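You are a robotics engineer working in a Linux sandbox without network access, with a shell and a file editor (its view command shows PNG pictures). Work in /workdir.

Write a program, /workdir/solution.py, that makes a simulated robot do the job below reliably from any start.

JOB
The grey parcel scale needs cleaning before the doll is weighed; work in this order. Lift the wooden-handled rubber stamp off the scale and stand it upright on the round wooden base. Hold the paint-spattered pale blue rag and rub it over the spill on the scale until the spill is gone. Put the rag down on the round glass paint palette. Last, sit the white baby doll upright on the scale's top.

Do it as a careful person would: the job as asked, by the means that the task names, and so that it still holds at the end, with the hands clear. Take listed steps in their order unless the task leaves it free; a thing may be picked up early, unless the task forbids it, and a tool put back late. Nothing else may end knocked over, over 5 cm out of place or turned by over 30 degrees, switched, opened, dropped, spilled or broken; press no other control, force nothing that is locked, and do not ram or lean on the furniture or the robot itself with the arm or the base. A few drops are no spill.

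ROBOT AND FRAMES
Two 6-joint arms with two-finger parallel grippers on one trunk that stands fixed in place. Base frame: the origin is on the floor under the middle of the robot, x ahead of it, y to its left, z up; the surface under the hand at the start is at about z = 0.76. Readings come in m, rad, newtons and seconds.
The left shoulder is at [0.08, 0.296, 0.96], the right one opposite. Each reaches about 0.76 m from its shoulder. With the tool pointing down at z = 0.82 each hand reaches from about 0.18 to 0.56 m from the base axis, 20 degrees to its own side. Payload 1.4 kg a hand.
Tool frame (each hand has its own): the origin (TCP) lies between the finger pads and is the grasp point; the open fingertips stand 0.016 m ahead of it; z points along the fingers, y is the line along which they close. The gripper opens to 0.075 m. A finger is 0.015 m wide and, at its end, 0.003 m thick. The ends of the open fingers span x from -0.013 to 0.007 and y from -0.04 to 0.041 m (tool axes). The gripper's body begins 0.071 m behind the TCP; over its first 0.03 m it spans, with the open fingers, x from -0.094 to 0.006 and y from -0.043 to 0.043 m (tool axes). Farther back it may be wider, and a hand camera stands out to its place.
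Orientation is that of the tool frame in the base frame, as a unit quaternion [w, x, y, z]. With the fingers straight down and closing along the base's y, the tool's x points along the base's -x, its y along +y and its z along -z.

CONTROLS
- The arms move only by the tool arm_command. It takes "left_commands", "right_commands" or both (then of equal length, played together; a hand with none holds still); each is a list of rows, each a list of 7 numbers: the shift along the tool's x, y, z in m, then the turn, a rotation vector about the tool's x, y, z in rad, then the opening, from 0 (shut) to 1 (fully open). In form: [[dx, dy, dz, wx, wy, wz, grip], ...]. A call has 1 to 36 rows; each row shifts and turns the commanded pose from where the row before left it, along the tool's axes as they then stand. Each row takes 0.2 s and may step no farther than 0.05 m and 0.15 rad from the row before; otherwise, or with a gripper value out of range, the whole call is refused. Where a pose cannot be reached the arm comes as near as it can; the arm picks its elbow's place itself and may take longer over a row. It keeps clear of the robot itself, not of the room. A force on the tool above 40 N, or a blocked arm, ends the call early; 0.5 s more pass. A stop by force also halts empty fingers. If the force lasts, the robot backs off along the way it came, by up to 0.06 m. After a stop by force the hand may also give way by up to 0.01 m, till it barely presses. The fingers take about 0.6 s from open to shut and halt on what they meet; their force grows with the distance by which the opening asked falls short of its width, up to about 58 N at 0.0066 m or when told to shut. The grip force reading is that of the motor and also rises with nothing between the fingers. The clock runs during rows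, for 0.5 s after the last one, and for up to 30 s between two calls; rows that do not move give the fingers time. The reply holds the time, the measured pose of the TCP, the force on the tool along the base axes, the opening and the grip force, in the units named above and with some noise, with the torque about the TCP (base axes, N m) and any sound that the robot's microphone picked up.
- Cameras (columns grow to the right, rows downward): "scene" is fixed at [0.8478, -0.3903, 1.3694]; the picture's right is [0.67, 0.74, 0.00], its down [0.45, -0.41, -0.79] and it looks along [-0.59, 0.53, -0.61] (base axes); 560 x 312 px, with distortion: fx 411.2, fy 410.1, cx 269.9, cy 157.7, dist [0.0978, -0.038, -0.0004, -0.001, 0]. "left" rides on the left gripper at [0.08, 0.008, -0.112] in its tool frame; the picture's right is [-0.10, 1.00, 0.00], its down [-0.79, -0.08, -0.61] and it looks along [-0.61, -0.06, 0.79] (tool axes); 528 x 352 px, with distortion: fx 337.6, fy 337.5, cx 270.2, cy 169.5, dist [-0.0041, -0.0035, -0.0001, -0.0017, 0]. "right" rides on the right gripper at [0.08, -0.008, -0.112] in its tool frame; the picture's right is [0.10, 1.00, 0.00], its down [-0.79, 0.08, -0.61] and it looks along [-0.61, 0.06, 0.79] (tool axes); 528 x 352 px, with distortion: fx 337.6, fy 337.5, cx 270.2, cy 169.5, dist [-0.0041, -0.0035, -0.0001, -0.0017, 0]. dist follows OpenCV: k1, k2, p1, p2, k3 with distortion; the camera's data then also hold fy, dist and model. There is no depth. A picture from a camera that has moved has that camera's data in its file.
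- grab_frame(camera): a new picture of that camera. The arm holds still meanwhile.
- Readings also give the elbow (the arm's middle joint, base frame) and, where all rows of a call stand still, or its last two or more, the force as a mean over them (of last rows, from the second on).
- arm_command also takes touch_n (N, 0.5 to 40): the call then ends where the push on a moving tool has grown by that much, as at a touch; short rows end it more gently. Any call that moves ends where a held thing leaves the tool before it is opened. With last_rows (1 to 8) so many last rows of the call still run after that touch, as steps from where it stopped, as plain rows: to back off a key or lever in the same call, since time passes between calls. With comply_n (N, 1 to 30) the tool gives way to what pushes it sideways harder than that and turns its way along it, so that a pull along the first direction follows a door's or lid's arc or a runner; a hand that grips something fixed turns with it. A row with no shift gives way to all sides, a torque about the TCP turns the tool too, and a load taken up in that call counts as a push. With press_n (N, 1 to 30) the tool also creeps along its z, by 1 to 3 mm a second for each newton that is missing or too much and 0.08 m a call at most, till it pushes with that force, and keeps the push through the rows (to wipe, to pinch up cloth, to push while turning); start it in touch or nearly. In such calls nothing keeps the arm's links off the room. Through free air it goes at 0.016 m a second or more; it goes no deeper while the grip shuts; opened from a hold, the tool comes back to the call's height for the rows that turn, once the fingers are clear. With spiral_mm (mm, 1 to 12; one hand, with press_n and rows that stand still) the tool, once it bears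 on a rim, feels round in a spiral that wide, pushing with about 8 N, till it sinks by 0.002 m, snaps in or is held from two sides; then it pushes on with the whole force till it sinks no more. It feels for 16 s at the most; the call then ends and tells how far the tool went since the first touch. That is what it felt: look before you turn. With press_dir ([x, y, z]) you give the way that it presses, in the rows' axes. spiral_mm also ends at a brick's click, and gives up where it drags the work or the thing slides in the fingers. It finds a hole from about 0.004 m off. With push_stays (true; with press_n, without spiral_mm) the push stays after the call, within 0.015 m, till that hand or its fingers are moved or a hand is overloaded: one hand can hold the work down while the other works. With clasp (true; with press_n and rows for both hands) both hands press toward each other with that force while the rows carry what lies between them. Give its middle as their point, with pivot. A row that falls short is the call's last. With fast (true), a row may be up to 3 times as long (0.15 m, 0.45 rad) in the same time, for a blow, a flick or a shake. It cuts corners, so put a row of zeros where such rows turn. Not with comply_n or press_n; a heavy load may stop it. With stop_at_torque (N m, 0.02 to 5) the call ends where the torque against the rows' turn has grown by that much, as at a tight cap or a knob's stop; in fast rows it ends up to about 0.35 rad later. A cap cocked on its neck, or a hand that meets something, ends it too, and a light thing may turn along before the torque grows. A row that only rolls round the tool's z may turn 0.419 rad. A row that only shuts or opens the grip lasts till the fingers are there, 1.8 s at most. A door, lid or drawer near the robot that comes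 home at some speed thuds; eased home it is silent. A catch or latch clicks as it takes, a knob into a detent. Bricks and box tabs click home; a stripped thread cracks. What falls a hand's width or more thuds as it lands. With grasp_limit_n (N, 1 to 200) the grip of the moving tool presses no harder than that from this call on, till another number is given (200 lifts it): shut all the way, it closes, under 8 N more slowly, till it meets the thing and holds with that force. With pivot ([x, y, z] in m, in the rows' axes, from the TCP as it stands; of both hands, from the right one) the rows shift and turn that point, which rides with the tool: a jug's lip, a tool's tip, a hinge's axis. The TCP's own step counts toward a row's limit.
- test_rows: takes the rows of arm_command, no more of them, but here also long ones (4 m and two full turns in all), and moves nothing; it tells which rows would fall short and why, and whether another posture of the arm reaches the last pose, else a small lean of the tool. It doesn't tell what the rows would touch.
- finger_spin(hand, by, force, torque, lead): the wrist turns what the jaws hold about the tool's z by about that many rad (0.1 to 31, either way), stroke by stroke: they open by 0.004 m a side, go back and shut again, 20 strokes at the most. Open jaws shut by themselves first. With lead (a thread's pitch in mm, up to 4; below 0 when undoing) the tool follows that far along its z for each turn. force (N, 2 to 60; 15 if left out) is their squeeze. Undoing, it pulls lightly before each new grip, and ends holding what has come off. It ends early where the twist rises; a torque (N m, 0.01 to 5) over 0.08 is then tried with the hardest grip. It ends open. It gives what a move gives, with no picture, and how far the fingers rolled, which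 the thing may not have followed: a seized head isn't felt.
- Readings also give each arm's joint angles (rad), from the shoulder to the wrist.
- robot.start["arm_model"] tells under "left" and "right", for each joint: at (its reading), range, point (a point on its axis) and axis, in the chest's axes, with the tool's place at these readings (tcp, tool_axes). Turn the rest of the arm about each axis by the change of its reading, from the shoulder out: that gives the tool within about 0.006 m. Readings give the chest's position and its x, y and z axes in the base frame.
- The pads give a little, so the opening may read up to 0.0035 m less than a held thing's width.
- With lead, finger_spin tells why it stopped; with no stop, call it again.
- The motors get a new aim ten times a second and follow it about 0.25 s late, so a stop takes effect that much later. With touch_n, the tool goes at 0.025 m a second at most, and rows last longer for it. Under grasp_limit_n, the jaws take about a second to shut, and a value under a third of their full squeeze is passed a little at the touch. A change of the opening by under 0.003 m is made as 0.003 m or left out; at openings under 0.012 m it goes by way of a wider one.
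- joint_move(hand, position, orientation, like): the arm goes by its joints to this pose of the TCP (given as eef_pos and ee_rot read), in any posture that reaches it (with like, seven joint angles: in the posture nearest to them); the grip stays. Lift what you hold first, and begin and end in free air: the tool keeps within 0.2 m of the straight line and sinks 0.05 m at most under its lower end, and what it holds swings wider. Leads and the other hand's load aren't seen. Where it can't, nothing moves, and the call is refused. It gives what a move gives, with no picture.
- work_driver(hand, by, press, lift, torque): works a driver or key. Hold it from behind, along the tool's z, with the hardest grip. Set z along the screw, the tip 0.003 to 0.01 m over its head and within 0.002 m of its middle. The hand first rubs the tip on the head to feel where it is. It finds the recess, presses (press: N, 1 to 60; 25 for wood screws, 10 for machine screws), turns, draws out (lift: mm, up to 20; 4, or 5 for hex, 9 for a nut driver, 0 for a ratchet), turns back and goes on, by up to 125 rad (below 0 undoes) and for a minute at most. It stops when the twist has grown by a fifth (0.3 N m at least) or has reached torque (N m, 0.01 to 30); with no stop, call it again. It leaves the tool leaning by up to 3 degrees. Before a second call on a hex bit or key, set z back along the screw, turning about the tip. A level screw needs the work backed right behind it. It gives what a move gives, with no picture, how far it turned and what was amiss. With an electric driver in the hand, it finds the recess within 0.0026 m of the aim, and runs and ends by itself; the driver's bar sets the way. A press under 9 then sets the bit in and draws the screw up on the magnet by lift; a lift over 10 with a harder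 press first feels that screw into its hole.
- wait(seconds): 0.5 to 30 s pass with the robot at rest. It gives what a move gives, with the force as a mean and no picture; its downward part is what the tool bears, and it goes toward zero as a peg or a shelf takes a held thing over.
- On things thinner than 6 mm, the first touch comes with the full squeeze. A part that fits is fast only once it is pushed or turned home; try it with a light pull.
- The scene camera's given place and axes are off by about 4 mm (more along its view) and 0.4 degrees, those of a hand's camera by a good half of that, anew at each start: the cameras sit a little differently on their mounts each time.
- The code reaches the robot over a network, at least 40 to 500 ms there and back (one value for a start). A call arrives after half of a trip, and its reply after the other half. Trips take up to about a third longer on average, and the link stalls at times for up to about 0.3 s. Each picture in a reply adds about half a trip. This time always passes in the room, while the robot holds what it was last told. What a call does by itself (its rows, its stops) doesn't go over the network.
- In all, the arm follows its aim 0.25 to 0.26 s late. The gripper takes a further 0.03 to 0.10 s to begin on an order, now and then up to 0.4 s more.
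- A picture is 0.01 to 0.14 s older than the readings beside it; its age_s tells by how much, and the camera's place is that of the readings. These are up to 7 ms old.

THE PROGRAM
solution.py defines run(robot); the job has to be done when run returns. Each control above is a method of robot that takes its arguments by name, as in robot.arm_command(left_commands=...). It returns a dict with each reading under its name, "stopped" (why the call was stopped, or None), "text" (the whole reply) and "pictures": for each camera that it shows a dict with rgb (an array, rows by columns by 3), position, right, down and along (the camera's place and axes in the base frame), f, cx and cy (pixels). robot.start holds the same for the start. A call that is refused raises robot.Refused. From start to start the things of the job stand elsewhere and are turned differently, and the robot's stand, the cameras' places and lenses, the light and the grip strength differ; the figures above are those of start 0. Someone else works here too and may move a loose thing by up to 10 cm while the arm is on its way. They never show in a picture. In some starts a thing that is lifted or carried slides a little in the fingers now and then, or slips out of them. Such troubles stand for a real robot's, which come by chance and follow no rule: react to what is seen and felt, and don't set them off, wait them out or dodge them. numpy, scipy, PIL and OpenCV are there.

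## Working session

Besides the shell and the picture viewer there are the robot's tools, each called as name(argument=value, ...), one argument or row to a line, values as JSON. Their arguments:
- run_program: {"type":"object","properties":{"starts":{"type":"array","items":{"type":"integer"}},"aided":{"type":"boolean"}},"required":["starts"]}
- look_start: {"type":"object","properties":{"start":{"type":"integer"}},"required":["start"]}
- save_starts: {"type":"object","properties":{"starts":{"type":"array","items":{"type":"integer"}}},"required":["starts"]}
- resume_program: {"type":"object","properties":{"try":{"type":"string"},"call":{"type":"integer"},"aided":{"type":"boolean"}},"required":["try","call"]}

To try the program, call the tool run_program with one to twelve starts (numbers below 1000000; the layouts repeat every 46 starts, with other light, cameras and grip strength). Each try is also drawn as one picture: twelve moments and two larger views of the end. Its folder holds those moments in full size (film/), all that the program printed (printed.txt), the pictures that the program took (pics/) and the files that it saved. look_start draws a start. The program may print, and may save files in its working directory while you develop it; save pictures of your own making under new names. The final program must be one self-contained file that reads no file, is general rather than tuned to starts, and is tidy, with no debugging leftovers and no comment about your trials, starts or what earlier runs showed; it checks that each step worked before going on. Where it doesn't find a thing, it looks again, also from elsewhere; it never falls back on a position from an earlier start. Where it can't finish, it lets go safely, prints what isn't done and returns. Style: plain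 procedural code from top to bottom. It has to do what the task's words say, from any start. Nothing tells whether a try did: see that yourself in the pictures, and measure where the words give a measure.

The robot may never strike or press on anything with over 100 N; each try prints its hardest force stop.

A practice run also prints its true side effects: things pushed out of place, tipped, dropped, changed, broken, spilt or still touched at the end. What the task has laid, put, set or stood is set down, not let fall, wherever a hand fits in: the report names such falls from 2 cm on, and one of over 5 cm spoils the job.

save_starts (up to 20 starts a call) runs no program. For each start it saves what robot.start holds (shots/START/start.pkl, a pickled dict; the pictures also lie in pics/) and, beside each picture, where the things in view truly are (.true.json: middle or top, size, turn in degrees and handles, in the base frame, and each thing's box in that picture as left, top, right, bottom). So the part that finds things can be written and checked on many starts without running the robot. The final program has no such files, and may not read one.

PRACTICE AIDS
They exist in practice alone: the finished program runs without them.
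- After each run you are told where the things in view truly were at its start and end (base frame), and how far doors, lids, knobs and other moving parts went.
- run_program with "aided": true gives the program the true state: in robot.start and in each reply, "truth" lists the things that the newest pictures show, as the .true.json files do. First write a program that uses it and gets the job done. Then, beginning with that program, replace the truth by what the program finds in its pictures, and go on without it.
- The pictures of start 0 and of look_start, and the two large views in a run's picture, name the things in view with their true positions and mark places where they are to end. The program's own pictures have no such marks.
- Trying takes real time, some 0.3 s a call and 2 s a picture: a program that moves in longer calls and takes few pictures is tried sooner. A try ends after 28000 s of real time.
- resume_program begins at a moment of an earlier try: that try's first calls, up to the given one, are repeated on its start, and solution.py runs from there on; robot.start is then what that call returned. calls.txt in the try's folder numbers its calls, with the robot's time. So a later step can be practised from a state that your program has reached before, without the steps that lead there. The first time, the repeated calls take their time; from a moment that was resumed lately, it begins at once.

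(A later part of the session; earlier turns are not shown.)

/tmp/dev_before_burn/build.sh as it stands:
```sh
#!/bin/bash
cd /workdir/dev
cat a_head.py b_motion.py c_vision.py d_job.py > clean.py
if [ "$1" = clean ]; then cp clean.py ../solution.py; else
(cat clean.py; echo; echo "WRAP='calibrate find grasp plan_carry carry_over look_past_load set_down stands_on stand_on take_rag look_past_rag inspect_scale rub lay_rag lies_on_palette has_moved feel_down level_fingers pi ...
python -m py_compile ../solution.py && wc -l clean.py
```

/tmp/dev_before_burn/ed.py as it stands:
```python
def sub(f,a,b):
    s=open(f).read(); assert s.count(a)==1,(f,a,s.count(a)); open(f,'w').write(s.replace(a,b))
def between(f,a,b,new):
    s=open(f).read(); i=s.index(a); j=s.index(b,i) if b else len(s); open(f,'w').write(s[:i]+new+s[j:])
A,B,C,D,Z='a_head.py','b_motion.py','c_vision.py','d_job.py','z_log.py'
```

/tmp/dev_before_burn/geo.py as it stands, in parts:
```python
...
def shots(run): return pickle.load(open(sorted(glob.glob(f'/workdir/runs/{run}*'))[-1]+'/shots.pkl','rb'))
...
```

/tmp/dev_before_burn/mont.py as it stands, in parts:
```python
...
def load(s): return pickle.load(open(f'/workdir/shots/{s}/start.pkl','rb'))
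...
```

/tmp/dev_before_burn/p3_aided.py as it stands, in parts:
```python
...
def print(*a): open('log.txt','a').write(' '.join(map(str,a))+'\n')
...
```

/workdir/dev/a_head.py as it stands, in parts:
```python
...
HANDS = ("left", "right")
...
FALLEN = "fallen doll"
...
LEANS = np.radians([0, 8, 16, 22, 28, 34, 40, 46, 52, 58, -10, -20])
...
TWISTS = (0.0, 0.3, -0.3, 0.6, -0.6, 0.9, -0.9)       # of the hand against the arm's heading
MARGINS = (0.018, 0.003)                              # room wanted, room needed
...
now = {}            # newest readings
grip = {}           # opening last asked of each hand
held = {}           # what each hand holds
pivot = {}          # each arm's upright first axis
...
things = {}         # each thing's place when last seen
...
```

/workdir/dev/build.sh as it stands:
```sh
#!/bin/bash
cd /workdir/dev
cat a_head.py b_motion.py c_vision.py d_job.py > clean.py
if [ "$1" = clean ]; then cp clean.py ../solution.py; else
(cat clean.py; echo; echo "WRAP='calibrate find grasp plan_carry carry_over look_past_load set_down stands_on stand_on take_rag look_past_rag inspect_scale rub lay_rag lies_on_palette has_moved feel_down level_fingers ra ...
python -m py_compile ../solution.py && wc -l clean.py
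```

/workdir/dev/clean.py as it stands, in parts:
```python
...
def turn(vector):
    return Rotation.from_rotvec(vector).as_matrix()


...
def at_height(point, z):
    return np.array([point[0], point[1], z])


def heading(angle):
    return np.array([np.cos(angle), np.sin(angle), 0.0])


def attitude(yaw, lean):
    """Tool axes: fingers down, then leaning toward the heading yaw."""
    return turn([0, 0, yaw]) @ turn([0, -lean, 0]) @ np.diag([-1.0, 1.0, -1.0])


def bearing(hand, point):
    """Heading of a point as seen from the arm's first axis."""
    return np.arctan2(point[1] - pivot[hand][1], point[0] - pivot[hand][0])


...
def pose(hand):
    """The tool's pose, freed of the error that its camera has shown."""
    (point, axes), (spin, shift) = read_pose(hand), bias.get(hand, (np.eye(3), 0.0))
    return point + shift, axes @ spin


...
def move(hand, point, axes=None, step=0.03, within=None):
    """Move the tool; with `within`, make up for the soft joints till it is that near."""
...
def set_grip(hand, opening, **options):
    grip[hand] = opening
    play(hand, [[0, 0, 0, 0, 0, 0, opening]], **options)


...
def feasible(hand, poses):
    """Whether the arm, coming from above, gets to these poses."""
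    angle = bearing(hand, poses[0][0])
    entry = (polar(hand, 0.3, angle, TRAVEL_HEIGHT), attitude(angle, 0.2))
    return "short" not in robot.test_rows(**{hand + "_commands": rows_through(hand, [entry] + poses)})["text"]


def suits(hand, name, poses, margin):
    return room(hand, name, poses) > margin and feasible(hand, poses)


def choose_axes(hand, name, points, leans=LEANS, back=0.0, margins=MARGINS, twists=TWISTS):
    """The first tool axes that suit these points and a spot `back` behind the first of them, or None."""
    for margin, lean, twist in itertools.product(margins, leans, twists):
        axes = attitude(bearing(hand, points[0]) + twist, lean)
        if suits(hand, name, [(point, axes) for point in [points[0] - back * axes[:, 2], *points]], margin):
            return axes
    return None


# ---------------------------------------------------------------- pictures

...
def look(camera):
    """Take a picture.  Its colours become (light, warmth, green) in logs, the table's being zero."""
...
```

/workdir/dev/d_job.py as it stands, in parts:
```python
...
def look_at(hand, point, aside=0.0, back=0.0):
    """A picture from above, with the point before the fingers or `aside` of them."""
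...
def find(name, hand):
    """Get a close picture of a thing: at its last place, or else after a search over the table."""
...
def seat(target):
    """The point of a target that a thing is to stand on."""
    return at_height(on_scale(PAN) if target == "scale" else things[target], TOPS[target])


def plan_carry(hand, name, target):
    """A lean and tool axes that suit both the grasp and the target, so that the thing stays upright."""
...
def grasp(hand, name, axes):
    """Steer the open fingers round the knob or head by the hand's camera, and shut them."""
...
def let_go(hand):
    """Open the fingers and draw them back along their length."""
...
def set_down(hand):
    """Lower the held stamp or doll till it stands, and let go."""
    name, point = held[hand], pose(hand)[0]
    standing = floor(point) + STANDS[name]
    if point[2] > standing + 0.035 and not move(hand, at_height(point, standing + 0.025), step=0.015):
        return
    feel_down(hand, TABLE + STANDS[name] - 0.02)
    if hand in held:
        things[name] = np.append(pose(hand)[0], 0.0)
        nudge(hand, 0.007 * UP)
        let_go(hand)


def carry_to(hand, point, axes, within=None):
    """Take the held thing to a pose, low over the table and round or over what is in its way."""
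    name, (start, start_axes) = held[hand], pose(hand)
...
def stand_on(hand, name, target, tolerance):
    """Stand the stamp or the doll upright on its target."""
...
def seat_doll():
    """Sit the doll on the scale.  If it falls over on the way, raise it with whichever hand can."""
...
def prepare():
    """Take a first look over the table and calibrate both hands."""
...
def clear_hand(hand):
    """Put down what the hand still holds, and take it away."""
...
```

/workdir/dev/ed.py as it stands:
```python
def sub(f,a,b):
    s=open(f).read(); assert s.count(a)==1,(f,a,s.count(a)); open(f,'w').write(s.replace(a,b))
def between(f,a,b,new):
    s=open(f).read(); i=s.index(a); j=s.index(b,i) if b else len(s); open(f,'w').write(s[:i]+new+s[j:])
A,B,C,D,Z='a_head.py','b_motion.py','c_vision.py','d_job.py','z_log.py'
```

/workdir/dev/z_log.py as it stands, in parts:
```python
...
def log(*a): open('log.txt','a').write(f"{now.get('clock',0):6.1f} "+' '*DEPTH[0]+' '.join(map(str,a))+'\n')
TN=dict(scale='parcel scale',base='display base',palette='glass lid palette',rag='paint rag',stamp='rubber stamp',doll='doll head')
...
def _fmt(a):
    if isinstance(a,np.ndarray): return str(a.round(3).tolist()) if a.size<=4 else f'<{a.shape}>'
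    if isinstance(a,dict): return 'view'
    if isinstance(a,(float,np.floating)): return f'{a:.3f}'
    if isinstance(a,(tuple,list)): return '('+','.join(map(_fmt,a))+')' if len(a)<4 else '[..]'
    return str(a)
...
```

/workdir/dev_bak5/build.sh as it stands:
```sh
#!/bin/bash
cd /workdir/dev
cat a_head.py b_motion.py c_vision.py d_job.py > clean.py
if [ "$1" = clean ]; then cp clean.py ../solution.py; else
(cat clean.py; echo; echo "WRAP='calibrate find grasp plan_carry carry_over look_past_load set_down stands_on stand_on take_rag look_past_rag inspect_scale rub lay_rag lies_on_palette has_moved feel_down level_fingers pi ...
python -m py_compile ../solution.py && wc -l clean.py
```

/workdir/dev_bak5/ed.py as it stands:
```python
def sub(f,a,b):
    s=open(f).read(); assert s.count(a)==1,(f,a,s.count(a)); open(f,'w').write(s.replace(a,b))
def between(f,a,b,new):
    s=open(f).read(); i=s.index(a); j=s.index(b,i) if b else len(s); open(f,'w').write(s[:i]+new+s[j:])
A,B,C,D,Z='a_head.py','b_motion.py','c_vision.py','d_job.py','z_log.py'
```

```bash
cd /workdir/dev; python - <<'E'
import pickle,glob,re,collections
S=pickle.load(open('../runs/049_start3146/shots.pkl','rb'))
for i in (14,18,21,25):
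    r=S[i]['r']; print(i,[l for l in r['text'].split('\n') if not re.match(r'(left|right)_|clock|chest',l)])
# how often do remarks show up in earlier runs
c=collections.Counter(); runs=collections.defaultdict(set)
for f in sorted(glob.glob('../runs/0[34]*/shots.pkl')):
    try: S=pickle.load(open(f,'rb'))
    except Exception as e: continue
    for s in S:
        for l in s['r'].get('text','').split('\n'):
            if l and not re.match(r'(left|right)_|clock|chest',l):
                k=re.sub(r'[-\d.]+','N',l)[:170]; c[k]+=1; runs[k].add(f.split('/')[2])
for k,v in c.most_common(15): print(v,len(runs[k]),k,sorted(runs[k])[:4])
E
```

```text
14 ['right hand out of reach, approached as far as the arm can: row 3 (row 3: joint 4 at its end (1 is at the shoulder); short by 0.006 m and 0.052 rad)', "right joints allow a turn about the tool's z of: [1.047, -0.175]"]
18 ["right hand out of reach, approached as far as the arm can: row 1 (row 1: the arm would meet the robot's body; short by 0.013 m and 0.0 rad)", "right joints allow a turn about the tool's z of: [2.443, -2.094]"]
21 ["right hand out of reach, approached as far as the arm can: row 1 (row 1: the arm would meet the robot's body; short by 0.013 m and 0.0 rad)", "right joints allow a turn about the tool's z of: [2.443, -2.094]"]
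25 ["right hand out of reach, approached as far as the arm can: row 1 (row 1: the arm would meet the robot's body; short by 0.013 m and 0.0 rad)", "right joints allow a turn about the tool's z of: [0.0, -2.094]"]
1226 42 right joints allow a turn about the tool's z of: [N, N] ['030_start20', '030_start21', '030_start22', '030_start23']
431 40 left joints allow a turn about the tool's z of: [N, N] ['030_start20', '030_start21', '030_start22', '030_start23']
7 2 right hand out of reach, approached as far as the arm can: row N (row N: the arm would meet the robot's body; short by N m and N rad) ['030_start30', '049_start3146']
1 1 right hand out of reach, approached as far as the arm can: row N (row N: joint N at its end (N is at the shoulder); short by N m and N rad) ['049_start3146']
```

```bash
cd /workdir/dev; python - <<'E'
exec(open('ed.py').read())
between(B,'def choose_axes(',None,'''def choose_axes(hand, name, points, leans=LEANS, back=0.0, margins=MARGINS, twists=TWISTS):
    """The first tool axes that suit these points and the way in from `back` behind the first of them, or None."""
    angle = bearing(hand, points[0])
    for margin, lean, twist in itertools.product(margins, leans, twists):
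        axes = attitude(angle + twist, lean)
        way_in = [points[0] - share * back * axes[:, 2] - margin / 2 * heading(angle) for share in (1.0, 0.5)]
        if suits(hand, name, [(point, axes) for point in [*way_in, *points]], margin):
            return axes
    return None
''')
sub(D,'''    if hand in held:
        set_down(hand)
    return "doll" in things and hand not in held
''','''    if hand in held:
        set_down(hand)
    if hand in held:
        return False
    point = pose(hand)[0]
    move(hand, at_height(point, 0.975), attitude(bearing(hand, point), 0.3))
    return "doll" in things
''')
E
cat > f_top.py <<'E'

TN[FALLEN]='doll head'
def topple(hand,rng):
    name,target='doll','scale'
    for k in range(4):
        if not (find(target,hand) and find(name,hand)): return False
        lean,axes=plan_carry(hand,name,target)
        if axes is None or not grasp(hand,name,axes): let_go(hand); continue
        p=pose(hand)[0]; height=0.905
        move(hand,[max(p[0],0.255),p[1],height],step=0.012,within=0.005)
        goal=at_height(seat(target),height); start=pose(hand)
        for _ in range(20):
            mid=start[0]+rng.uniform(0.1,0.9)*(goal-start[0]); ax=turn(0.75*heading(rng.uniform(0,6.28)))@attitude(bearing(hand,mid),lean)
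            if feasible(hand,[(mid,ax),(mid-0.07*ax[:,2],ax)]) and ax[2,2]<-0.45: break
        move(hand,mid,ax); held.pop(hand); set_grip(hand,1.0); now.update(robot.wait(seconds=1.5)); p=pose(hand)[0]; let_go(hand)
        move(hand,at_height(p,0.975),attitude(bearing(hand,p),0.3))
        things[name]=np.append(at_height(p,things[name][2]),0); look_at(hand,p); look('scene')
        b=LAST['baby doll',False]; ball=np.array(LAST['doll head',False]['centre']); ax=np.array(b['centre'])-ball
        log('DROP',k,_fmt(p),'ball',_fmt(ball),'tilt',b.get('tilt'),'toward',round(np.arctan2(ax[1],ax[0]),2))
        if b.get('tilt')>30: return True
def job(r):
    global robot
    robot=r; now.update(r.start); rng=np.random.default_rng(int(abs(r.start['pictures']['scene']['position'][0])*1e4))
    for hand in HANDS:
        grip[hand]=1.0; pivot[hand]=at_height(robot.start["arm_model"][hand]["point"][0], now["chest position"][2])
    prepare(); stand_on('right','stamp','base',0.025); topple('right',rng); log('SEATED',seat_doll()); clear_hand('right'); clear_hand('left')
    look('scene'); b=LAST['baby doll',False]; log('FINAL',b['centre'],b.get('tilt'),seat('scale').round(3))
_run=job
E
./build.sh f_top.py
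```

```text
1194 clean.py
```

run_program(
  starts=[3000,3001,3002,3003,3004,3005],
  aided=true,
)

```text
start 3000: the program ran to its end; ended at 627 s after 574 calls; force stops 0; side effects: doll tipped; picture: runs/050_start3000/film.png
truly, at the start (base frame, m): rubber stamp middle [0.359, 0.064, 0.817], turned 43.0 degrees; display base top [0.51, -0.117, 0.771], turned 166.0 degrees; paint rag middle [0.253, 0.308, 0.761], its own corners [[0.143, 0.401, 0.761], [0.158, 0.204, 0.761], [0.356, 0.218, 0.761], [0.341, 0.415, 0.761]], 100% lying open; glass lid palette middle [0.483, 0.3, 0.768], turned 165.0 degrees; baby doll middle [0.314, -0.293, 0.795], turned 46.0 degrees; parcel scale pan top [0.298, 0.07, 0.778], turned -90.0 degrees; parcel scale middle [0.28, 0.07, 0.769], turned -90.0 degrees; doll head middle [0.313, -0.292, 0.86], turned to -0.0 degrees (shut 0.0, open 90.0); parcel scale tare button middle [0.194, 0.015, 0.779], slid to -0.0 (shut 0.0, open 0.002); doll right arm middle [0.325, -0.255, 0.805], turned to -0.0 degrees (shut 0.0, open 60.0); doll right leg middle [0.309, -0.253, 0.771], turned to 0.0 degrees (shut 0.0, open 80.0); doll left arm middle [0.277, -0.305, 0.805], turned to -0.0 degrees (shut 0.0, open 60.0); silicone finger cap middle [0.448, 0.457, 0.767], turned 161.0 degrees; doll left leg middle [0.274, -0.29, 0.771], turned to 0.0 degrees (shut 0.0, open 80.0); moss bag middle [0.529, 0.04, 0.77]; glue trimming middle [0.602, 0.138, 0.761], its own corners [[0.588, 0.15, 0.761], [0.603, 0.132, 0.761], [0.614, 0.13, 0.761], [0.616, 0.137, 0.761]], 100% lying open
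truly, at the end (base frame, m): rubber stamp middle [0.507, -0.116, 0.811], turned 15.0 degrees; display base top [0.51, -0.117, 0.771], turned 166.0 degrees; paint rag middle [0.253, 0.308, 0.761], its own corners [[0.143, 0.401, 0.761], [0.158, 0.204, 0.761], [0.356, 0.218, 0.761], [0.341, 0.415, 0.761]], 100% lying open; glass lid palette middle [0.483, 0.3, 0.768], turned 165.0 degrees; baby doll middle [0.393, 0.061, 0.8], turned 126.0 degrees; silicone finger cap middle [0.448, 0.457, 0.767], turned 161.0 degrees; silicone finger cap middle [0.5, 0.473, 0.767], turned -137.0 degrees; doll right leg middle [0.357, 0.083, 0.821], turned to 0.0 degrees (shut 0.0, open 80.0); doll right arm middle [0.382, 0.1, 0.799], turned to -0.0 degrees (shut 0.0, open 60.0); parcel scale middle [0.279, 0.07, 0.769], turned -90.0 degrees; silicone finger cap middle [0.53, 0.551, 0.767], turned -161.0 degrees; doll left leg middle [0.384, 0.045, 0.843], turned to 0.3 degrees (shut 0.0, open 80.0); doll head middle [0.448, 0.094, 0.788], turned to -2.9 degrees (shut 0.0, open 90.0); doll left arm middle [0.419, 0.049, 0.829], turned to -0.0 degrees (shut 0.0, open 60.0); glue gun trigger middle [0.563, 0.599, 0.777], turned to -0.0 degrees (shut 0.0, open 17.0); parcel scale tare button middle [0.193, 0.015, 0.779], slid to -0.0 (shut 0.0, open 0.002)
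truly, parts that move: doll head turns from 0 (shut) to 90 (open) degrees: -0 at the start, -3.3 to -0 on the way, -2.9 at the end; parcel scale tare button slides from 0 (shut) to 2 (open) mm: -0 at the start, -0 to -0 on the way, -0 at the end; doll right arm turns from 0 (shut) to 60 (open) degrees: -0 at the start, -0 to -0 on the way, -0 at the end; doll right leg turns from 0 (shut) to 80 (open) degrees: 0 at the start, 0 to 0 on the way, 0 at the end; doll left arm turns from 0 (shut) to 60 (open) degrees: -0 at the start, -0 to -0 on the way, -0 at the end; doll left leg turns from 0 (shut) to 80 (open) degrees: 0 at the start, 0 to 0.3 on the way, 0.3 at the end; glue gun trigger turns from 0 (shut) to 17 (open) degrees: -0 at the start, -0 to -0 on the way, -0 at the end

start 3001: the program ran to its end; ended at 221 s after 208 calls; force stops 0; side effects: none; picture: runs/050_start3001/film.png
truly, at the start (base frame, m): rubber stamp middle [0.342, 0.062, 0.817], turned 57.0 degrees; display base top [0.498, -0.195, 0.771], turned -130.0 degrees; paint rag middle [0.253, 0.308, 0.761], its own corners [[0.143, 0.401, 0.761], [0.158, 0.204, 0.761], [0.356, 0.218, 0.761], [0.341, 0.415, 0.761]], 100% lying open; glass lid palette middle [0.515, 0.254, 0.768], turned 176.0 degrees; baby doll middle [0.269, -0.201, 0.795], turned 130.0 degrees; parcel scale pan top [0.298, 0.07, 0.778], turned -90.0 degrees; doll head middle [0.267, -0.202, 0.86], turned to -0.0 degrees (shut 0.0, open 90.0); parcel scale middle [0.28, 0.07, 0.769], turned -90.0 degrees; doll right arm middle [0.233, -0.186, 0.805], turned to -0.0 degrees (shut 0.0, open 60.0); parcel scale tare button middle [0.194, 0.015, 0.779], slid to -0.0 (shut 0.0, open 0.002);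 doll left arm middle [0.277, -0.239, 0.805], turned to -0.0 degrees (shut 0.0, open 60.0); doll right leg middle [0.229, -0.201, 0.771], turned to -0.0 degrees (shut 0.0, open 80.0); doll left leg middle [0.262, -0.241, 0.771], turned to -0.0 degrees (shut 0.0, open 80.0); moss bag middle [0.529, 0.04, 0.77]; display base middle [0.498, -0.195, 0.766], turned -130.0 degrees; glue trimming middle [0.602, 0.138, 0.761], its own corners [[0.588, 0.15, 0.761], [0.603, 0.132, 0.761], [0.614, 0.13, 0.761], [0.616, 0.137, 0.761]], 100% lying open
truly, at the end (base frame, m): rubber stamp middle [0.498, -0.192, 0.811], turned 22.0 degrees; display base top [0.498, -0.195, 0.771], turned -130.0 degrees; paint rag middle [0.253, 0.309, 0.761], its own corners [[0.142, 0.4, 0.761], [0.16, 0.204, 0.761], [0.357, 0.221, 0.761], [0.34, 0.417, 0.761]], 100% lying open; glass lid palette middle [0.515, 0.254, 0.768], turned 176.0 degrees; baby doll middle [0.307, 0.068, 0.813], turned 40.0 degrees; parcel scale pan top [0.298, 0.07, 0.778], turned -90.0 degrees; silicone finger cap middle [0.448, 0.457, 0.767], turned 161.0 degrees; silicone finger cap middle [0.5, 0.473, 0.767], turned -137.0 degrees; doll right arm middle [0.322, 0.104, 0.823], turned to -0.0 degrees (shut 0.0, open 60.0); doll right leg middle [0.306, 0.108, 0.789], turned to 0.0 degrees (shut 0.0, open 80.0); doll head middle [0.306, 0.069, 0.878], turned to -0.1 degrees (shut 0.0, open 90.0); silicone finger cap middle [0.53, 0.551, 0.767], turned -161.0 degrees; doll left arm middle [0.268, 0.06, 0.823], turned to -0.0 degrees (shut 0.0, open 60.0); doll left leg middle [0.267, 0.075, 0.789], turned to 0.0 degrees (shut 0.0, open 80.0); parcel scale middle [0.28, 0.07, 0.769], turned -90.0 degrees; display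 base middle [0.498, -0.195, 0.766], turned -130.0 degrees
truly, parts that move: doll head turns from 0 (shut) to 90 (open) degrees: -0 at the start, -0.1 to -0 on the way, -0.1 at the end; doll right arm turns from 0 (shut) to 60 (open) degrees: -0 at the start, -0 to -0 on the way, -0 at the end; parcel scale tare button slides from 0 (shut) to 2 (open) mm: -0 at the start, -0 to -0 on the way, -0 at the end; doll left arm turns from 0 (shut) to 60 (open) degrees: -0 at the start, -0 to -0 on the way, -0 at the end; doll right leg turns from 0 (shut) to 80 (open) degrees: -0 at the start, -0 to -0 on the way, 0 at the end; doll left leg turns from 0 (shut) to 80 (open) degrees: -0 at the start, -0 to -0 on the way, 0 at the end

start 3002: the program ran to its end; ended at 269 s after 189 calls; force stops 0; side effects: none; picture: runs/050_start3002/film.png
truly, at the start (base frame, m): rubber stamp middle [0.381, 0.123, 0.817], turned 68.0 degrees; display base top [0.588, -0.044, 0.771], turned 18.0 degrees; paint rag middle [0.303, 0.358, 0.761], its own corners [[0.193, 0.451, 0.761], [0.208, 0.254, 0.761], [0.406, 0.268, 0.761], [0.391, 0.465, 0.761]], 100% lying open; glass lid palette middle [0.545, 0.357, 0.768], turned -96.0 degrees; baby doll middle [0.283, -0.184, 0.795], turned 134.0 degrees; parcel scale pan top [0.348, 0.12, 0.778], turned -90.0 degrees; doll head middle [0.282, -0.185, 0.86], turned to 0.0 degrees (shut 0.0, open 90.0); doll right arm middle [0.246, -0.172, 0.805], turned to -0.0 degrees (shut 0.0, open 60.0); parcel scale tare button middle [0.244, 0.065, 0.779], slid to -0.0 (shut 0.0, open 0.002); doll left arm middle [0.294, -0.222, 0.805], turned to -0.0 degrees (shut 0.0, open 60.0); doll right leg middle [0.243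, -0.187, 0.771], turned to 0.0 degrees (shut 0.0, open 80.0); doll left leg middle [0.278, -0.224, 0.771], turned to -0.0 degrees (shut 0.0, open 80.0); parcel scale middle [0.33, 0.12, 0.769], turned -90.0 degrees; silicone finger cap middle [0.498, 0.507, 0.767], turned 161.0 degrees; display base middle [0.588, -0.044, 0.766], turned 18.0 degrees; moss bag middle [0.579, 0.09, 0.77]
truly, at the end (base frame, m): rubber stamp middle [0.594, -0.044, 0.811], turned 41.0 degrees; display base top [0.588, -0.044, 0.771], turned 18.0 degrees; paint rag middle [0.303, 0.358, 0.761], its own corners [[0.193, 0.451, 0.761], [0.208, 0.254, 0.761], [0.406, 0.268, 0.761], [0.391, 0.465, 0.761]], 100% lying open; glass lid palette middle [0.545, 0.357, 0.768], turned -96.0 degrees; baby doll middle [0.336, 0.111, 0.813], turned 178.0 degrees; parcel scale pan top [0.348, 0.12, 0.778], turned -90.0 degrees; silicone finger cap middle [0.498, 0.507, 0.767], turned 161.0 degrees; doll head middle [0.336, 0.109, 0.878], turned to 8.6 degrees (shut 0.0, open 90.0); silicone finger cap middle [0.55, 0.523, 0.767], turned -137.0 degrees; parcel scale middle [0.33, 0.12, 0.769], turned -90.0 degrees; doll left arm middle [0.37, 0.092, 0.823], turned to -0.0 degrees (shut 0.0, open 60.0); doll right leg middle [0.309, 0.081, 0.789], turned to 0.0 degrees (shut 0.0, open 80.0); doll left leg middle [0.36, 0.079, 0.789], turned to -0.0 degrees (shut 0.0, open 80.0); silicone finger cap middle [0.58, 0.601, 0.767], turned -161.0 degrees
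truly, parts that move: doll head turns from 0 (shut) to 90 (open) degrees: 0 at the start, -0.2 to 8.7 on the way, 8.6 at the end; doll right arm turns from 0 (shut) to 60 (open) degrees: -0 at the start, -0 to -0 on the way, -0 at the end; parcel scale tare button slides from 0 (shut) to 2 (open) mm: -0 at the start, -0 to -0 on the way, -0 at the end; doll left arm turns from 0 (shut) to 60 (open) degrees: -0 at the start, -0 to -0 on the way, -0 at the end; doll right leg turns from 0 (shut) to 80 (open) degrees: 0 at the start, 0 to 0 on the way, 0 at the end; doll left leg turns from 0 (shut) to 80 (open) degrees: -0 at the start, -0 to -0 on the way, -0 at the end

start 3003: the program ran to its end; ended at 265 s after 296 calls; force stops 0; side effects: doll tipped; picture: runs/050_start3003/film.png
truly, at the start (base frame, m): rubber stamp middle [0.357, 0.119, 0.817], turned -99.0 degrees; display base top [0.52, -0.066, 0.771], turned 46.0 degrees; paint rag middle [0.253, 0.358, 0.761], its own corners [[0.143, 0.451, 0.761], [0.158, 0.254, 0.761], [0.356, 0.268, 0.761], [0.341, 0.465, 0.761]], 100% lying open; glass lid palette middle [0.515, 0.368, 0.768], turned -93.0 degrees; baby doll middle [0.231, -0.064, 0.795], turned -108.0 degrees; parcel scale pan top [0.298, 0.12, 0.778], turned -90.0 degrees; doll head middle [0.233, -0.065, 0.86], turned to -0.0 degrees (shut 0.0, open 90.0); doll left arm middle [0.259, -0.037, 0.805], turned to -0.0 degrees (shut 0.0, open 60.0); doll right arm middle [0.238, -0.103, 0.805], turned to -0.0 degrees (shut 0.0, open 60.0); doll left leg middle [0.268, -0.049, 0.771], turned to -0.0 degrees (shut 0.0, open 80.0); parcel scale tare button middle [0.194, 0.065, 0.779], slid to -0.0 (shut 0.0, open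 0.002); doll right leg middle [0.253, -0.098, 0.771], turned to -0.0 degrees (shut 0.0, open 80.0); parcel scale middle [0.28, 0.12, 0.769], turned -90.0 degrees; display base middle [0.52, -0.066, 0.766], turned 46.0 degrees; silicone finger cap middle [0.448, 0.507, 0.767], turned 161.0 degrees; moss bag middle [0.529, 0.09, 0.77]
truly, at the end (base frame, m): rubber stamp middle [0.511, -0.068, 0.811], turned -126.0 degrees; display base top [0.52, -0.066, 0.771], turned 46.0 degrees; paint rag middle [0.253, 0.358, 0.761], its own corners [[0.143, 0.451, 0.761], [0.158, 0.254, 0.761], [0.356, 0.268, 0.761], [0.341, 0.465, 0.761]], 100% lying open; glass lid palette middle [0.515, 0.368, 0.768], turned -93.0 degrees; baby doll middle [0.244, 0.083, 0.803], turned -52.0 degrees; parcel scale pan top [0.298, 0.12, 0.778], turned -90.0 degrees; silicone finger cap middle [0.448, 0.507, 0.767], turned 161.0 degrees; silicone finger cap middle [0.5, 0.523, 0.767], turned -137.0 degrees; doll left leg middle [0.26, 0.109, 0.839], turned to 0.0 degrees (shut 0.0, open 80.0); doll left arm middle [0.225, 0.096, 0.836], turned to -0.0 degrees (shut 0.0, open 60.0); parcel scale middle [0.28, 0.12, 0.769], turned -90.0 degrees; doll right leg middle [0.288, 0.073, 0.816], turned to 0.0 degrees (shut 0.0, open 80.0); silicone finger cap middle [0.53, 0.601, 0.767], turned -161.0 degrees; parcel scale tare button middle [0.194, 0.065, 0.779], slid to -0.0 (shut 0.0, open 0.002); doll right arm middle [0.263, 0.047, 0.805], turned to -0.0 degrees (shut 0.0, open 60.0); doll head middle [0.197, 0.039, 0.813], turned to -0.6 degrees (shut 0.0, open 90.0)
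truly, parts that move: doll head turns from 0 (shut) to 90 (open) degrees: -0 at the start, -0.6 to -0 on the way, -0.6 at the end; doll left arm turns from 0 (shut) to 60 (open) degrees: -0 at the start, -0 to -0 on the way, -0 at the end; doll right arm turns from 0 (shut) to 60 (open) degrees: -0 at the start, -0 to -0 on the way, -0 at the end; doll left leg turns from 0 (shut) to 80 (open) degrees: -0 at the start, -0 to -0 on the way, 0 at the end; parcel scale tare button slides from 0 (shut) to 2 (open) mm: -0 at the start, -0 to -0 on the way, -0 at the end; doll right leg turns from 0 (shut) to 80 (open) degrees: -0 at the start, -0 to -0 on the way, 0 at the end; glue gun trigger turns from 0 (shut) to 17 (open) degrees: -0 at the start, -0 to -0 on the way, -0 at the end

start 3004: the program ran to its end; ended at 209 s after 179 calls; force stops 0; side effects: none; picture: runs/050_start3004/film.png
truly, at the start (base frame, m): rubber stamp middle [0.335, 0.109, 0.817], turned -86.0 degrees; display base top [0.545, -0.071, 0.771], turned -89.0 degrees; paint rag middle [0.253, 0.358, 0.761], its own corners [[0.143, 0.451, 0.761], [0.158, 0.254, 0.761], [0.356, 0.268, 0.761], [0.341, 0.465, 0.761]], 100% lying open; glass lid palette middle [0.467, 0.365, 0.768], turned 172.0 degrees; baby doll middle [0.211, -0.113, 0.795], turned -75.0 degrees; parcel scale pan top [0.298, 0.12, 0.778], turned -90.0 degrees; doll head middle [0.213, -0.113, 0.86], turned to -0.0 degrees (shut 0.0, open 90.0); doll left arm middle [0.22, -0.075, 0.805], turned to -0.0 degrees (shut 0.0, open 60.0); doll left leg middle [0.235, -0.081, 0.771], turned to -0.0 degrees (shut 0.0, open 80.0); doll right arm middle [0.237, -0.142, 0.805], turned to -0.0 degrees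 (shut 0.0, open 60.0); doll right leg middle [0.248, -0.13, 0.771], turned to -0.0 degrees (shut 0.0, open 80.0); parcel scale middle [0.28, 0.12, 0.769], turned -90.0 degrees; moss bag middle [0.529, 0.09, 0.77]; display base middle [0.545, -0.071, 0.766], turned -89.0 degrees; silicone finger cap middle [0.448, 0.507, 0.767], turned 161.0 degrees; glue trimming middle [0.602, 0.188, 0.761], its own corners [[0.588, 0.2, 0.761], [0.603, 0.182, 0.761], [0.614, 0.18, 0.761], [0.616, 0.187, 0.761]], 100% lying open
truly, at the end (base frame, m): rubber stamp middle [0.545, -0.072, 0.811], turned -116.0 degrees; display base top [0.545, -0.071, 0.771], turned -88.0 degrees; paint rag middle [0.253, 0.358, 0.761], its own corners [[0.143, 0.451, 0.761], [0.158, 0.254, 0.761], [0.356, 0.268, 0.761], [0.341, 0.465, 0.761]], 100% lying open; glass lid palette middle [0.467, 0.365, 0.768], turned 172.0 degrees; baby doll middle [0.318, 0.112, 0.813], turned 152.0 degrees; silicone finger cap middle [0.448, 0.507, 0.767], turned 161.0 degrees; doll head middle [0.317, 0.11, 0.878], turned to -2.5 degrees (shut 0.0, open 90.0); doll right arm middle [0.279, 0.112, 0.823], turned to -0.0 degrees (shut 0.0, open 60.0); silicone finger cap middle [0.5, 0.523, 0.767], turned -137.0 degrees; parcel scale middle [0.28, 0.12, 0.769], turned -90.0 degrees; doll right leg middle [0.281, 0.097, 0.789], turned to -0.0 degrees (shut 0.0, open 80.0); doll left arm middle [0.34, 0.079, 0.823], turned to -0.0 degrees (shut 0.0, open 60.0); doll left leg middle [0.326, 0.072, 0.789], turned to 0.0 degrees (shut 0.0, open 80.0); silicone finger cap middle [0.53, 0.601, 0.767], turned -161.0 degrees; glue gun trigger middle [0.563, 0.649, 0.777], turned to -0.0 degrees (shut 0.0, open 17.0)
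truly, parts that move: doll head turns from 0 (shut) to 90 (open) degrees: -0 at the start, -2.5 to 0.2 on the way, -2.5 at the end; doll left arm turns from 0 (shut) to 60 (open) degrees: -0 at the start, -0 to -0 on the way, -0 at the end; doll left leg turns from 0 (shut) to 80 (open) degrees: -0 at the start, -0 to 0.2 on the way, 0 at the end; doll right arm turns from 0 (shut) to 60 (open) degrees: -0 at the start, -0 to -0 on the way, -0 at the end; doll right leg turns from 0 (shut) to 80 (open) degrees: -0 at the start, -0 to -0 on the way, -0 at the end; glue gun trigger turns from 0 (shut) to 17 (open) degrees: -0 at the start, -0 to -0 on the way, -0 at the end; parcel scale tare button slides from 0 (shut) to 2 (open) mm: -0 at the start, -0 to -0 on the way, -0 at the end

start 3005: the program ran to its end; ended at 322 s after 320 calls; force stops 0; side effects: none; picture: runs/050_start3005/film.png
truly, at the start (base frame, m): rubber stamp middle [0.398, 0.17, 0.817], turned -90.0 degrees; display base top [0.499, -0.031, 0.771], turned -10.0 degrees; paint rag middle [0.303, 0.408, 0.761], its own corners [[0.193, 0.501, 0.761], [0.208, 0.304, 0.761], [0.406, 0.318, 0.761], [0.391, 0.515, 0.761]], 100% lying open; glass lid palette middle [0.537, 0.373, 0.768], turned 84.0 degrees; baby doll middle [0.309, -0.028, 0.795], turned -147.0 degrees; parcel scale pan top [0.348, 0.17, 0.778], turned -90.0 degrees; doll head middle [0.31, -0.03, 0.86], turned to -0.0 degrees (shut 0.0, open 90.0); doll right arm middle [0.29, -0.062, 0.805], turned to -0.0 degrees (shut 0.0, open 60.0); doll left arm middle [0.348, -0.024, 0.805], turned to -0.0 degrees (shut 0.0, open 60.0); parcel scale tare button middle [0.244, 0.115, 0.779], slid to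 -0.0 (shut 0.0, open 0.002); doll right leg middle [0.305, -0.068, 0.771], turned to -0.0 degrees (shut 0.0, open 80.0); doll left leg middle [0.347, -0.04, 0.771], turned to -0.0 degrees (shut 0.0, open 80.0); parcel scale middle [0.33, 0.17, 0.769], turned -90.0 degrees; display base middle [0.499, -0.031, 0.766], turned -10.0 degrees; moss bag middle [0.579, 0.14, 0.77]; silicone finger cap middle [0.498, 0.557, 0.767], turned 161.0 degrees
truly, at the end (base frame, m): rubber stamp middle [0.499, -0.037, 0.811], turned -76.0 degrees; display base top [0.499, -0.031, 0.771], turned -10.0 degrees; paint rag middle [0.303, 0.408, 0.761], its own corners [[0.193, 0.501, 0.761], [0.208, 0.304, 0.761], [0.406, 0.318, 0.761], [0.391, 0.515, 0.761]], 100% lying open; glass lid palette middle [0.537, 0.373, 0.768], turned 84.0 degrees; baby doll middle [0.353, 0.175, 0.813], turned -170.0 degrees; parcel scale pan top [0.348, 0.17, 0.778], turned -90.0 degrees; doll head middle [0.354, 0.173, 0.878], turned to 1.0 degrees (shut 0.0, open 90.0); parcel scale middle [0.33, 0.17, 0.769], turned -90.0 degrees; doll left arm middle [0.39, 0.163, 0.823], turned to -0.0 degrees (shut 0.0, open 60.0); doll right leg middle [0.333, 0.14, 0.789], turned to 0.0 degrees (shut 0.0, open 80.0); silicone finger cap middle [0.498, 0.557, 0.767], turned 161.0 degrees; doll left leg middle [0.384, 0.149, 0.789], turned to 0.0 degrees (shut 0.0, open 80.0); silicone finger cap middle [0.55, 0.573, 0.767], turned -137.0 degrees
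truly, parts that move: doll head turns from 0 (shut) to 90 (open) degrees: -0 at the start, -0 to 1 on the way, 1 at the end; doll right arm turns from 0 (shut) to 60 (open) degrees: -0 at the start, -0 to -0 on the way, -0 at the end; doll left arm turns from 0 (shut) to 60 (open) degrees: -0 at the start, -0 to -0 on the way, -0 at the end; parcel scale tare button slides from 0 (shut) to 2 (open) mm: -0 at the start, -0 to -0 on the way, -0 at the end; doll right leg turns from 0 (shut) to 80 (open) degrees: -0 at the start, -0 to 0.2 on the way, 0 at the end; doll left leg turns from 0 (shut) to 80 (open) degrees: -0 at the start, -0 to -0 on the way, 0 at the end
```

```bash
cd /workdir; for d in runs/050_*; do echo == $d; sed -n '/DROP/,$p' $d/log.txt | grep 'DROP\|spot fallen\|spot doll\|< body_h\|< plan_rais\|< grasp\|< raise\|SEATED\|FINAL\|STOP\|Trace\|Error' | sed 's/rubber stamp:[^b]*//; s/ op .*Fz [-0-9.]*//; s/shift.*err/err/' | cut -c1-125 | awk '/spot/{n++; if(n>3) next} !/spot/{n=0} {print}' | head -24; done
```

```text
== runs/050_start3000
 108.2 DROP 0 [0.309, 0.026, 0.911] ball [0.497, 0.129, 0.794] tilt 85 toward -2.37
 181.1 < raise_doll False tcp [0.293, -0.427, 0.973]
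 190.5   spot fallen doll #54 left [0.517, 0.145, 0.799, -0.0] r [0.64] other 0.38 err [20 16  5] 0.8s
 192.4   spot fallen doll #55 left [0.514, 0.14, 0.799, -0.0] r [0.56] other None err [17 11  5] 0.9s
 198.9  < body_heading 3.927 tcp [0.322, 0.164, 0.973]
 198.9  < plan_raising (<(3, 3)>,[0.304, 0.075, 0.928],<(3, 3)>) tcp [0.322, 0.164, 0.973]
 204.7   spot fallen doll #60 left [0.512, 0.158, 0.803, 0.0] r [0.73] other None err [15 29  9] 0.8s
 206.8   spot fallen doll #61 left [0.516, 0.159, 0.802, -0.0] r [0.8] other None err [19 30  8] 0.7s
 210.1   spot fallen doll #62 left [0.509, 0.156, 0.798, 0.0] r [0.64] other None err [12 27  4] 0.7s
 227.7  < grasp True tcp [0.5, 0.14, 0.789] baby doll:[0.45, 0.075, 0.792] tilt 72
 256.7 < raise_doll True tcp [0.451, 0.127, 0.984]
 296.9   spot doll #82 left [0.378, 0.363, 0.868, 0.0] r [0.59] other 0.58 err [-103  251   75] 0.6s
 303.7   spot doll #85 left [0.39, 0.367, 0.869, -0.0] r [0.65] other None err [-91 255  76] 0.8s
 306.4  < grasp False tcp [0.385, 0.369, 0.964] baby doll:[0.432, 0.07, 0.785] tilt 85
 319.6   spot doll #91 left [0.394, 0.369, 0.868, -0.0] r [0.68] other None err [-87 257  75] 0.7s
 322.3  < grasp False tcp [0.386, 0.373, 0.964] baby doll:[0.432, 0.07, 0.785] tilt 85
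 335.2   spot doll #97 left [0.394, 0.369, 0.868, 0.0] r [0.67] other None err [-87 257  75] 0.7s
 337.9  < grasp False tcp [0.39, 0.367, 0.962] baby doll:[0.432, 0.07, 0.785] tilt 85
 351.0   spot doll #103 left [0.395, 0.369, 0.868, 0.0] r [0.67] other None err [-86 257  75] 0.6s
 353.6  < grasp False tcp [0.393, 0.371, 0.966] baby doll:[0.432, 0.07, 0.785] tilt 85
 366.6   spot doll #109 left [0.395, 0.369, 0.869, 0.0] r [0.68] other None err [-86 257  76] 0.7s
 369.3  < grasp False tcp [0.39, 0.372, 0.963] baby doll:[0.432, 0.07, 0.785] tilt 85
 382.4   spot doll #115 left [0.396, 0.369, 0.868, -0.0] r [0.65] other None err [-85 257  75] 0.7s
 385.1  < grasp False tcp [0.393, 0.373, 0.963] baby doll:[0.432, 0.07, 0.785] tilt 85
== runs/050_start3001
  96.1 DROP 0 [0.288, 0.026, 0.909] ball [0.377, 0.249, 0.793] tilt 84 toward -2.12
 162.9 < raise_doll False tcp [0.293, -0.424, 0.969]
 169.5   spot fallen doll #50 left [0.381, 0.255, 0.793, 0.0] r [0.63] other 0.19 err [4 6 0] 0.7s
 171.5   spot fallen doll #51 left [0.384, 0.258, 0.787, 0.0] r [0.76] other None err [ 7  9 -6] 0.7s
 177.4  < body_heading 4.189 tcp [0.239, 0.236, 0.976]
 177.4  < plan_raising (<(3, 3)>,[0.297, 0.07, 0.928],<(3, 3)>) tcp [0.239, 0.236, 0.976]
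 181.7   spot fallen doll #56 left [0.378, 0.262, 0.795, 0.0] r [0.78] other None err [ 1 13  2] 0.8s
 184.6   spot fallen doll #57 left [0.379, 0.261, 0.795, 0.0] r [0.71] other None err [ 2 12  2] 0.8s
 187.6   spot fallen doll #58 left [0.381, 0.262, 0.792, -0.0] r [0.71] other None err [ 4 13 -1] 0.9s
 193.2  < grasp True tcp [0.38, 0.259, 0.791] baby doll:[0.344, 0.194, 0.785] tilt 84
 215.0 < raise_doll True tcp [0.267, 0.121, 0.971]
 216.5  spot doll #60 left [0.31, 0.064, 0.872, 0.0] r [0.87] other 0.4 err [ 4 -5 -6] 0.5s
 216.5 SEATED True
 220.5 FINAL [0.307, 0.068, 0.813] 0 [0.296 0.07  0.778]
== runs/050_start3002
 128.6 DROP 0 [0.285, -0.139, 0.909] ball [0.443, -0.169, 0.795] tilt 84 toward 3.09
 194.7   spot fallen doll #40 right [0.436, -0.173, 0.786, 0.0] r [0.72] other 0.41 err [-7 -4 -9] 0.7s
 197.4   spot fallen doll #41 right [0.436, -0.171, 0.787, 0.0] r [0.61] other None err [-7 -2 -8] 0.7s
 206.2  < body_heading 3.229 tcp [0.313, -0.26, 0.973]
 206.2  < plan_raising (<(3, 3)>,[0.342, 0.119, 0.928],<(3, 3)>) tcp [0.313, -0.26, 0.973]
 213.0   spot fallen doll #46 right [0.433, -0.168, 0.792, 0.0] r [0.67] other None err [-10   1  -3] 0.8s
 215.9   spot fallen doll #47 right [0.441, -0.161, 0.78, 0.0] r [0.49] other None err [ -2   8 -15] 1.2s
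 219.8   spot fallen doll #48 right [0.432, -0.166, 0.794, -0.0] r [0.55] other None err [-11   3  -1] 0.9s
 232.8  < grasp True tcp [0.43, -0.169, 0.79] baby doll:[0.379, -0.167, 0.786] tilt 84
 260.8 < raise_doll True tcp [0.305, 0.066, 0.978]
 262.3  spot doll #51 right [0.335, 0.121, 0.872, 0.0] r [0.65] other 0.39 err [-1 12 -6] 0.5s
 262.3 SEATED True
 268.2 FINAL [0.336, 0.111, 0.813] 0 [0.341 0.119 0.778]
== runs/050_start3003
 100.7 DROP 0 [0.272, 0.025, 0.91] ball [0.197, 0.039, 0.813] tilt 83 toward 0.75
 110.1   spot doll #27 right [0.288, 0.033, 0.87, -0.0] r [0.45] other 0.27 err [91 -6 57] 0.7s
 112.8  < grasp False tcp [0.268, 0.0, 0.965] baby doll:[0.244, 0.083, 0.803] tilt 83
 128.5   spot doll #36 right [0.429, 0.198, 0.867, 0.0] r [0.54] other 0.42 err [232 159  54] 0.8s
 130.3   spot doll #37 right [0.436, 0.194, 0.867, 0.0] r [0.49] other 0.49 err [239 155  54] 0.6s
 134.3  < grasp False tcp [0.389, 0.131, 0.917] baby doll:[0.244, 0.083, 0.803] tilt 83
 143.3   spot doll #41 right [0.439, 0.193, 0.867, -0.0] r [0.48] other 0.53 err [242 154  54] 0.7s
 147.3  < grasp False tcp [0.393, 0.132, 0.919] baby doll:[0.244, 0.083, 0.803] tilt 83
 156.2   spot doll #45 right [0.44, 0.194, 0.868, -0.0] r [0.48] other 0.5 err [243 155  55] 0.7s
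 160.3  < grasp False tcp [0.393, 0.133, 0.919] baby doll:[0.244, 0.083, 0.803] tilt 83
 169.0   spot doll #49 right [0.44, 0.193, 0.867, 0.0] r [0.49] other 0.51 err [243 154  54] 0.6s
 172.9  < grasp False tcp [0.392, 0.131, 0.918] baby doll:[0.244, 0.083, 0.803] tilt 83
 181.8   spot doll #53 right [0.44, 0.194, 0.868, -0.0] r [0.47] other 0.51 err [243 155  55] 0.7s
 185.9  < grasp False tcp [0.393, 0.131, 0.919] baby doll:[0.244, 0.083, 0.803] tilt 83
 204.9   spot fallen doll #61 right [0.188, 0.026, 0.804, 0.0] r [0.69] other 0.15 err [ -9 -13  -9] 0.5s
 207.4   spot fallen doll #62 right [0.183, 0.032, 0.819, -0.0] r [0.69] other None err [-14  -7   6] 0.6s
 213.8  < body_heading 0.785 tcp [0.172, -0.118, 0.973]
 213.8  < plan_raising None tcp [0.172, -0.118, 0.973]
 213.8 < raise_doll False tcp [0.172, -0.118, 0.973]
 223.0   spot fallen doll #68 left [0.185, 0.037, 0.818, 0.0] r [0.58] other 0.57 err [-12  -2   5] 0.7s
 229.3  < body_heading 0.873 tcp [0.092, 0.146, 0.976]
 229.3  < plan_raising None tcp [0.092, 0.146, 0.976]
 229.3 < raise_doll False tcp [0.092, 0.146, 0.976]
 239.1   spot fallen doll #74 right [0.184, 0.037, 0.813, -0.0] r [0.76] other None err [-13  -2   0] 0.7s
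== runs/050_start3004
 108.6 DROP 0 [0.273, 0.0, 0.907] ball [0.28, -0.087, 0.794] tilt 85 toward 1.32
 154.1   spot fallen doll #40 right [0.273, -0.086, 0.793, -0.0] r [0.85] other 0.36 err [-7  1 -1] 0.6s
 156.4   spot fallen doll #41 right [0.272, -0.086, 0.793, 0.0] r [0.79] other None err [-8  1 -1] 0.7s
 163.6  < body_heading 1.047 tcp [0.2, -0.212, 0.974]
 163.6  < plan_raising (<(3, 3)>,[0.291, 0.121, 0.928],<(3, 3)>) tcp [0.2, -0.212, 0.974]
 167.9   spot fallen doll #46 right [0.27, -0.081, 0.794, 0.0] r [0.51] other None err [-10   6   0] 0.9s
 170.4   spot fallen doll #47 right [0.27, -0.08, 0.794, -0.0] r [0.45] other None err [-10   7   0] 0.8s
 177.9  < grasp True tcp [0.27, -0.08, 0.79] baby doll:[0.296, -0.024, 0.787] tilt 85
 202.1 < raise_doll True tcp [0.32, 0.07, 0.98]
 203.3  spot doll #50 right [0.317, 0.124, 0.87, -0.0] r [0.69] other 0.66 err [ 0 14 -8] 0.5s
 203.3 SEATED True
 208.7 FINAL [0.318, 0.112, 0.813] 0 [0.291 0.122 0.778]
== runs/050_start3005
 116.8 DROP 0 [0.341, 0.113, 0.914] ball [0.236, 0.042, 0.795] tilt 83 toward 0.22
 139.5   spot doll #34 right [0.729, -0.23, 0.852, 0.0] r [0.62] other 0.33 err [ 493 -272   57] 0.6s
 141.5   spot doll #35 right [0.71, -0.239, 0.861, -0.0] r [0.51] other None err [ 474 -281   66] 0.6s
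 146.4  < grasp False tcp [0.626, -0.247, 0.906] baby doll:[0.299, 0.056, 0.785] tilt 83
 158.6   spot doll #39 right [0.725, -0.236, 0.853, 0.0] r [0.5] other 0.46 err [ 489 -278   58] 0.6s
 165.9   spot fallen doll #41 right [0.229, 0.053, 0.801, -0.0] r [0.65] other 0.32 err [-7 11  6] 0.7s
 168.4   spot fallen doll #42 right [0.242, 0.039, 0.802, 0.0] r [0.81] other None err [ 6 -3  7] 0.7s
 174.6  < body_heading 0.175 tcp [0.214, -0.104, 0.977]
 174.6  < plan_raising (<(3, 3)>,[0.281, 0.046, 0.91],<(3, 3)>) tcp [0.214, -0.104, 0.977]
 178.8   spot fallen doll #47 right [0.24, 0.034, 0.801, -0.0] r [0.78] other None err [ 4 -8  6] 0.7s
 181.2   spot fallen doll #48 right [0.242, 0.039, 0.797, -0.0] r [0.66] other None err [ 6 -3  2] 1.1s
 184.0   spot fallen doll #49 right [0.24, 0.04, 0.798, -0.0] r [0.67] other None err [ 4 -2  3] 0.9s
 195.8  < grasp True tcp [0.235, 0.047, 0.797] baby doll:[0.299, 0.056, 0.785] tilt 83
 220.8 < raise_doll True tcp [0.311, -0.014, 0.973]
 225.7   spot doll #55 right [0.255, 0.035, 0.863, 0.0] r [0.8] other 0.01 err [5 3 3] 0.6s
 228.3   spot doll #56 right [0.253, 0.033, 0.851, -0.0] r [0.78] other 0.52 err [ 3  1 -9] 0.8s
 230.8  < grasp False tcp [0.237, 0.007, 0.896] baby doll:[0.249, 0.034, 0.795] tilt 0
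 238.4   spot doll #60 right [0.256, 0.036, 0.863, -0.0] r [0.78] other None err [6 4 3] 0.7s
 241.1   spot doll #61 right [0.256, 0.032, 0.852, 0.0] r [0.79] other 0.42 err [ 6  0 -8] 0.7s
 243.5  < grasp False tcp [0.24, 0.006, 0.895] baby doll:[0.249, 0.034, 0.795] tilt 0
 251.2   spot doll #65 right [0.252, 0.03, 0.868, -0.0] r [0.79] other None err [ 2 -2  8] 0.7s
 254.1   spot doll #66 right [0.253, 0.032, 0.851, -0.0] r [0.8] other 0.47 err [ 3  0 -9] 0.7s
 256.6  < grasp False tcp [0.236, 0.007, 0.895] baby doll:[0.249, 0.034, 0.795] tilt 0
 264.3   spot doll #70 right [0.255, 0.034, 0.863, 0.0] r [0.8] other None err [5 2 3] 0.6s
```

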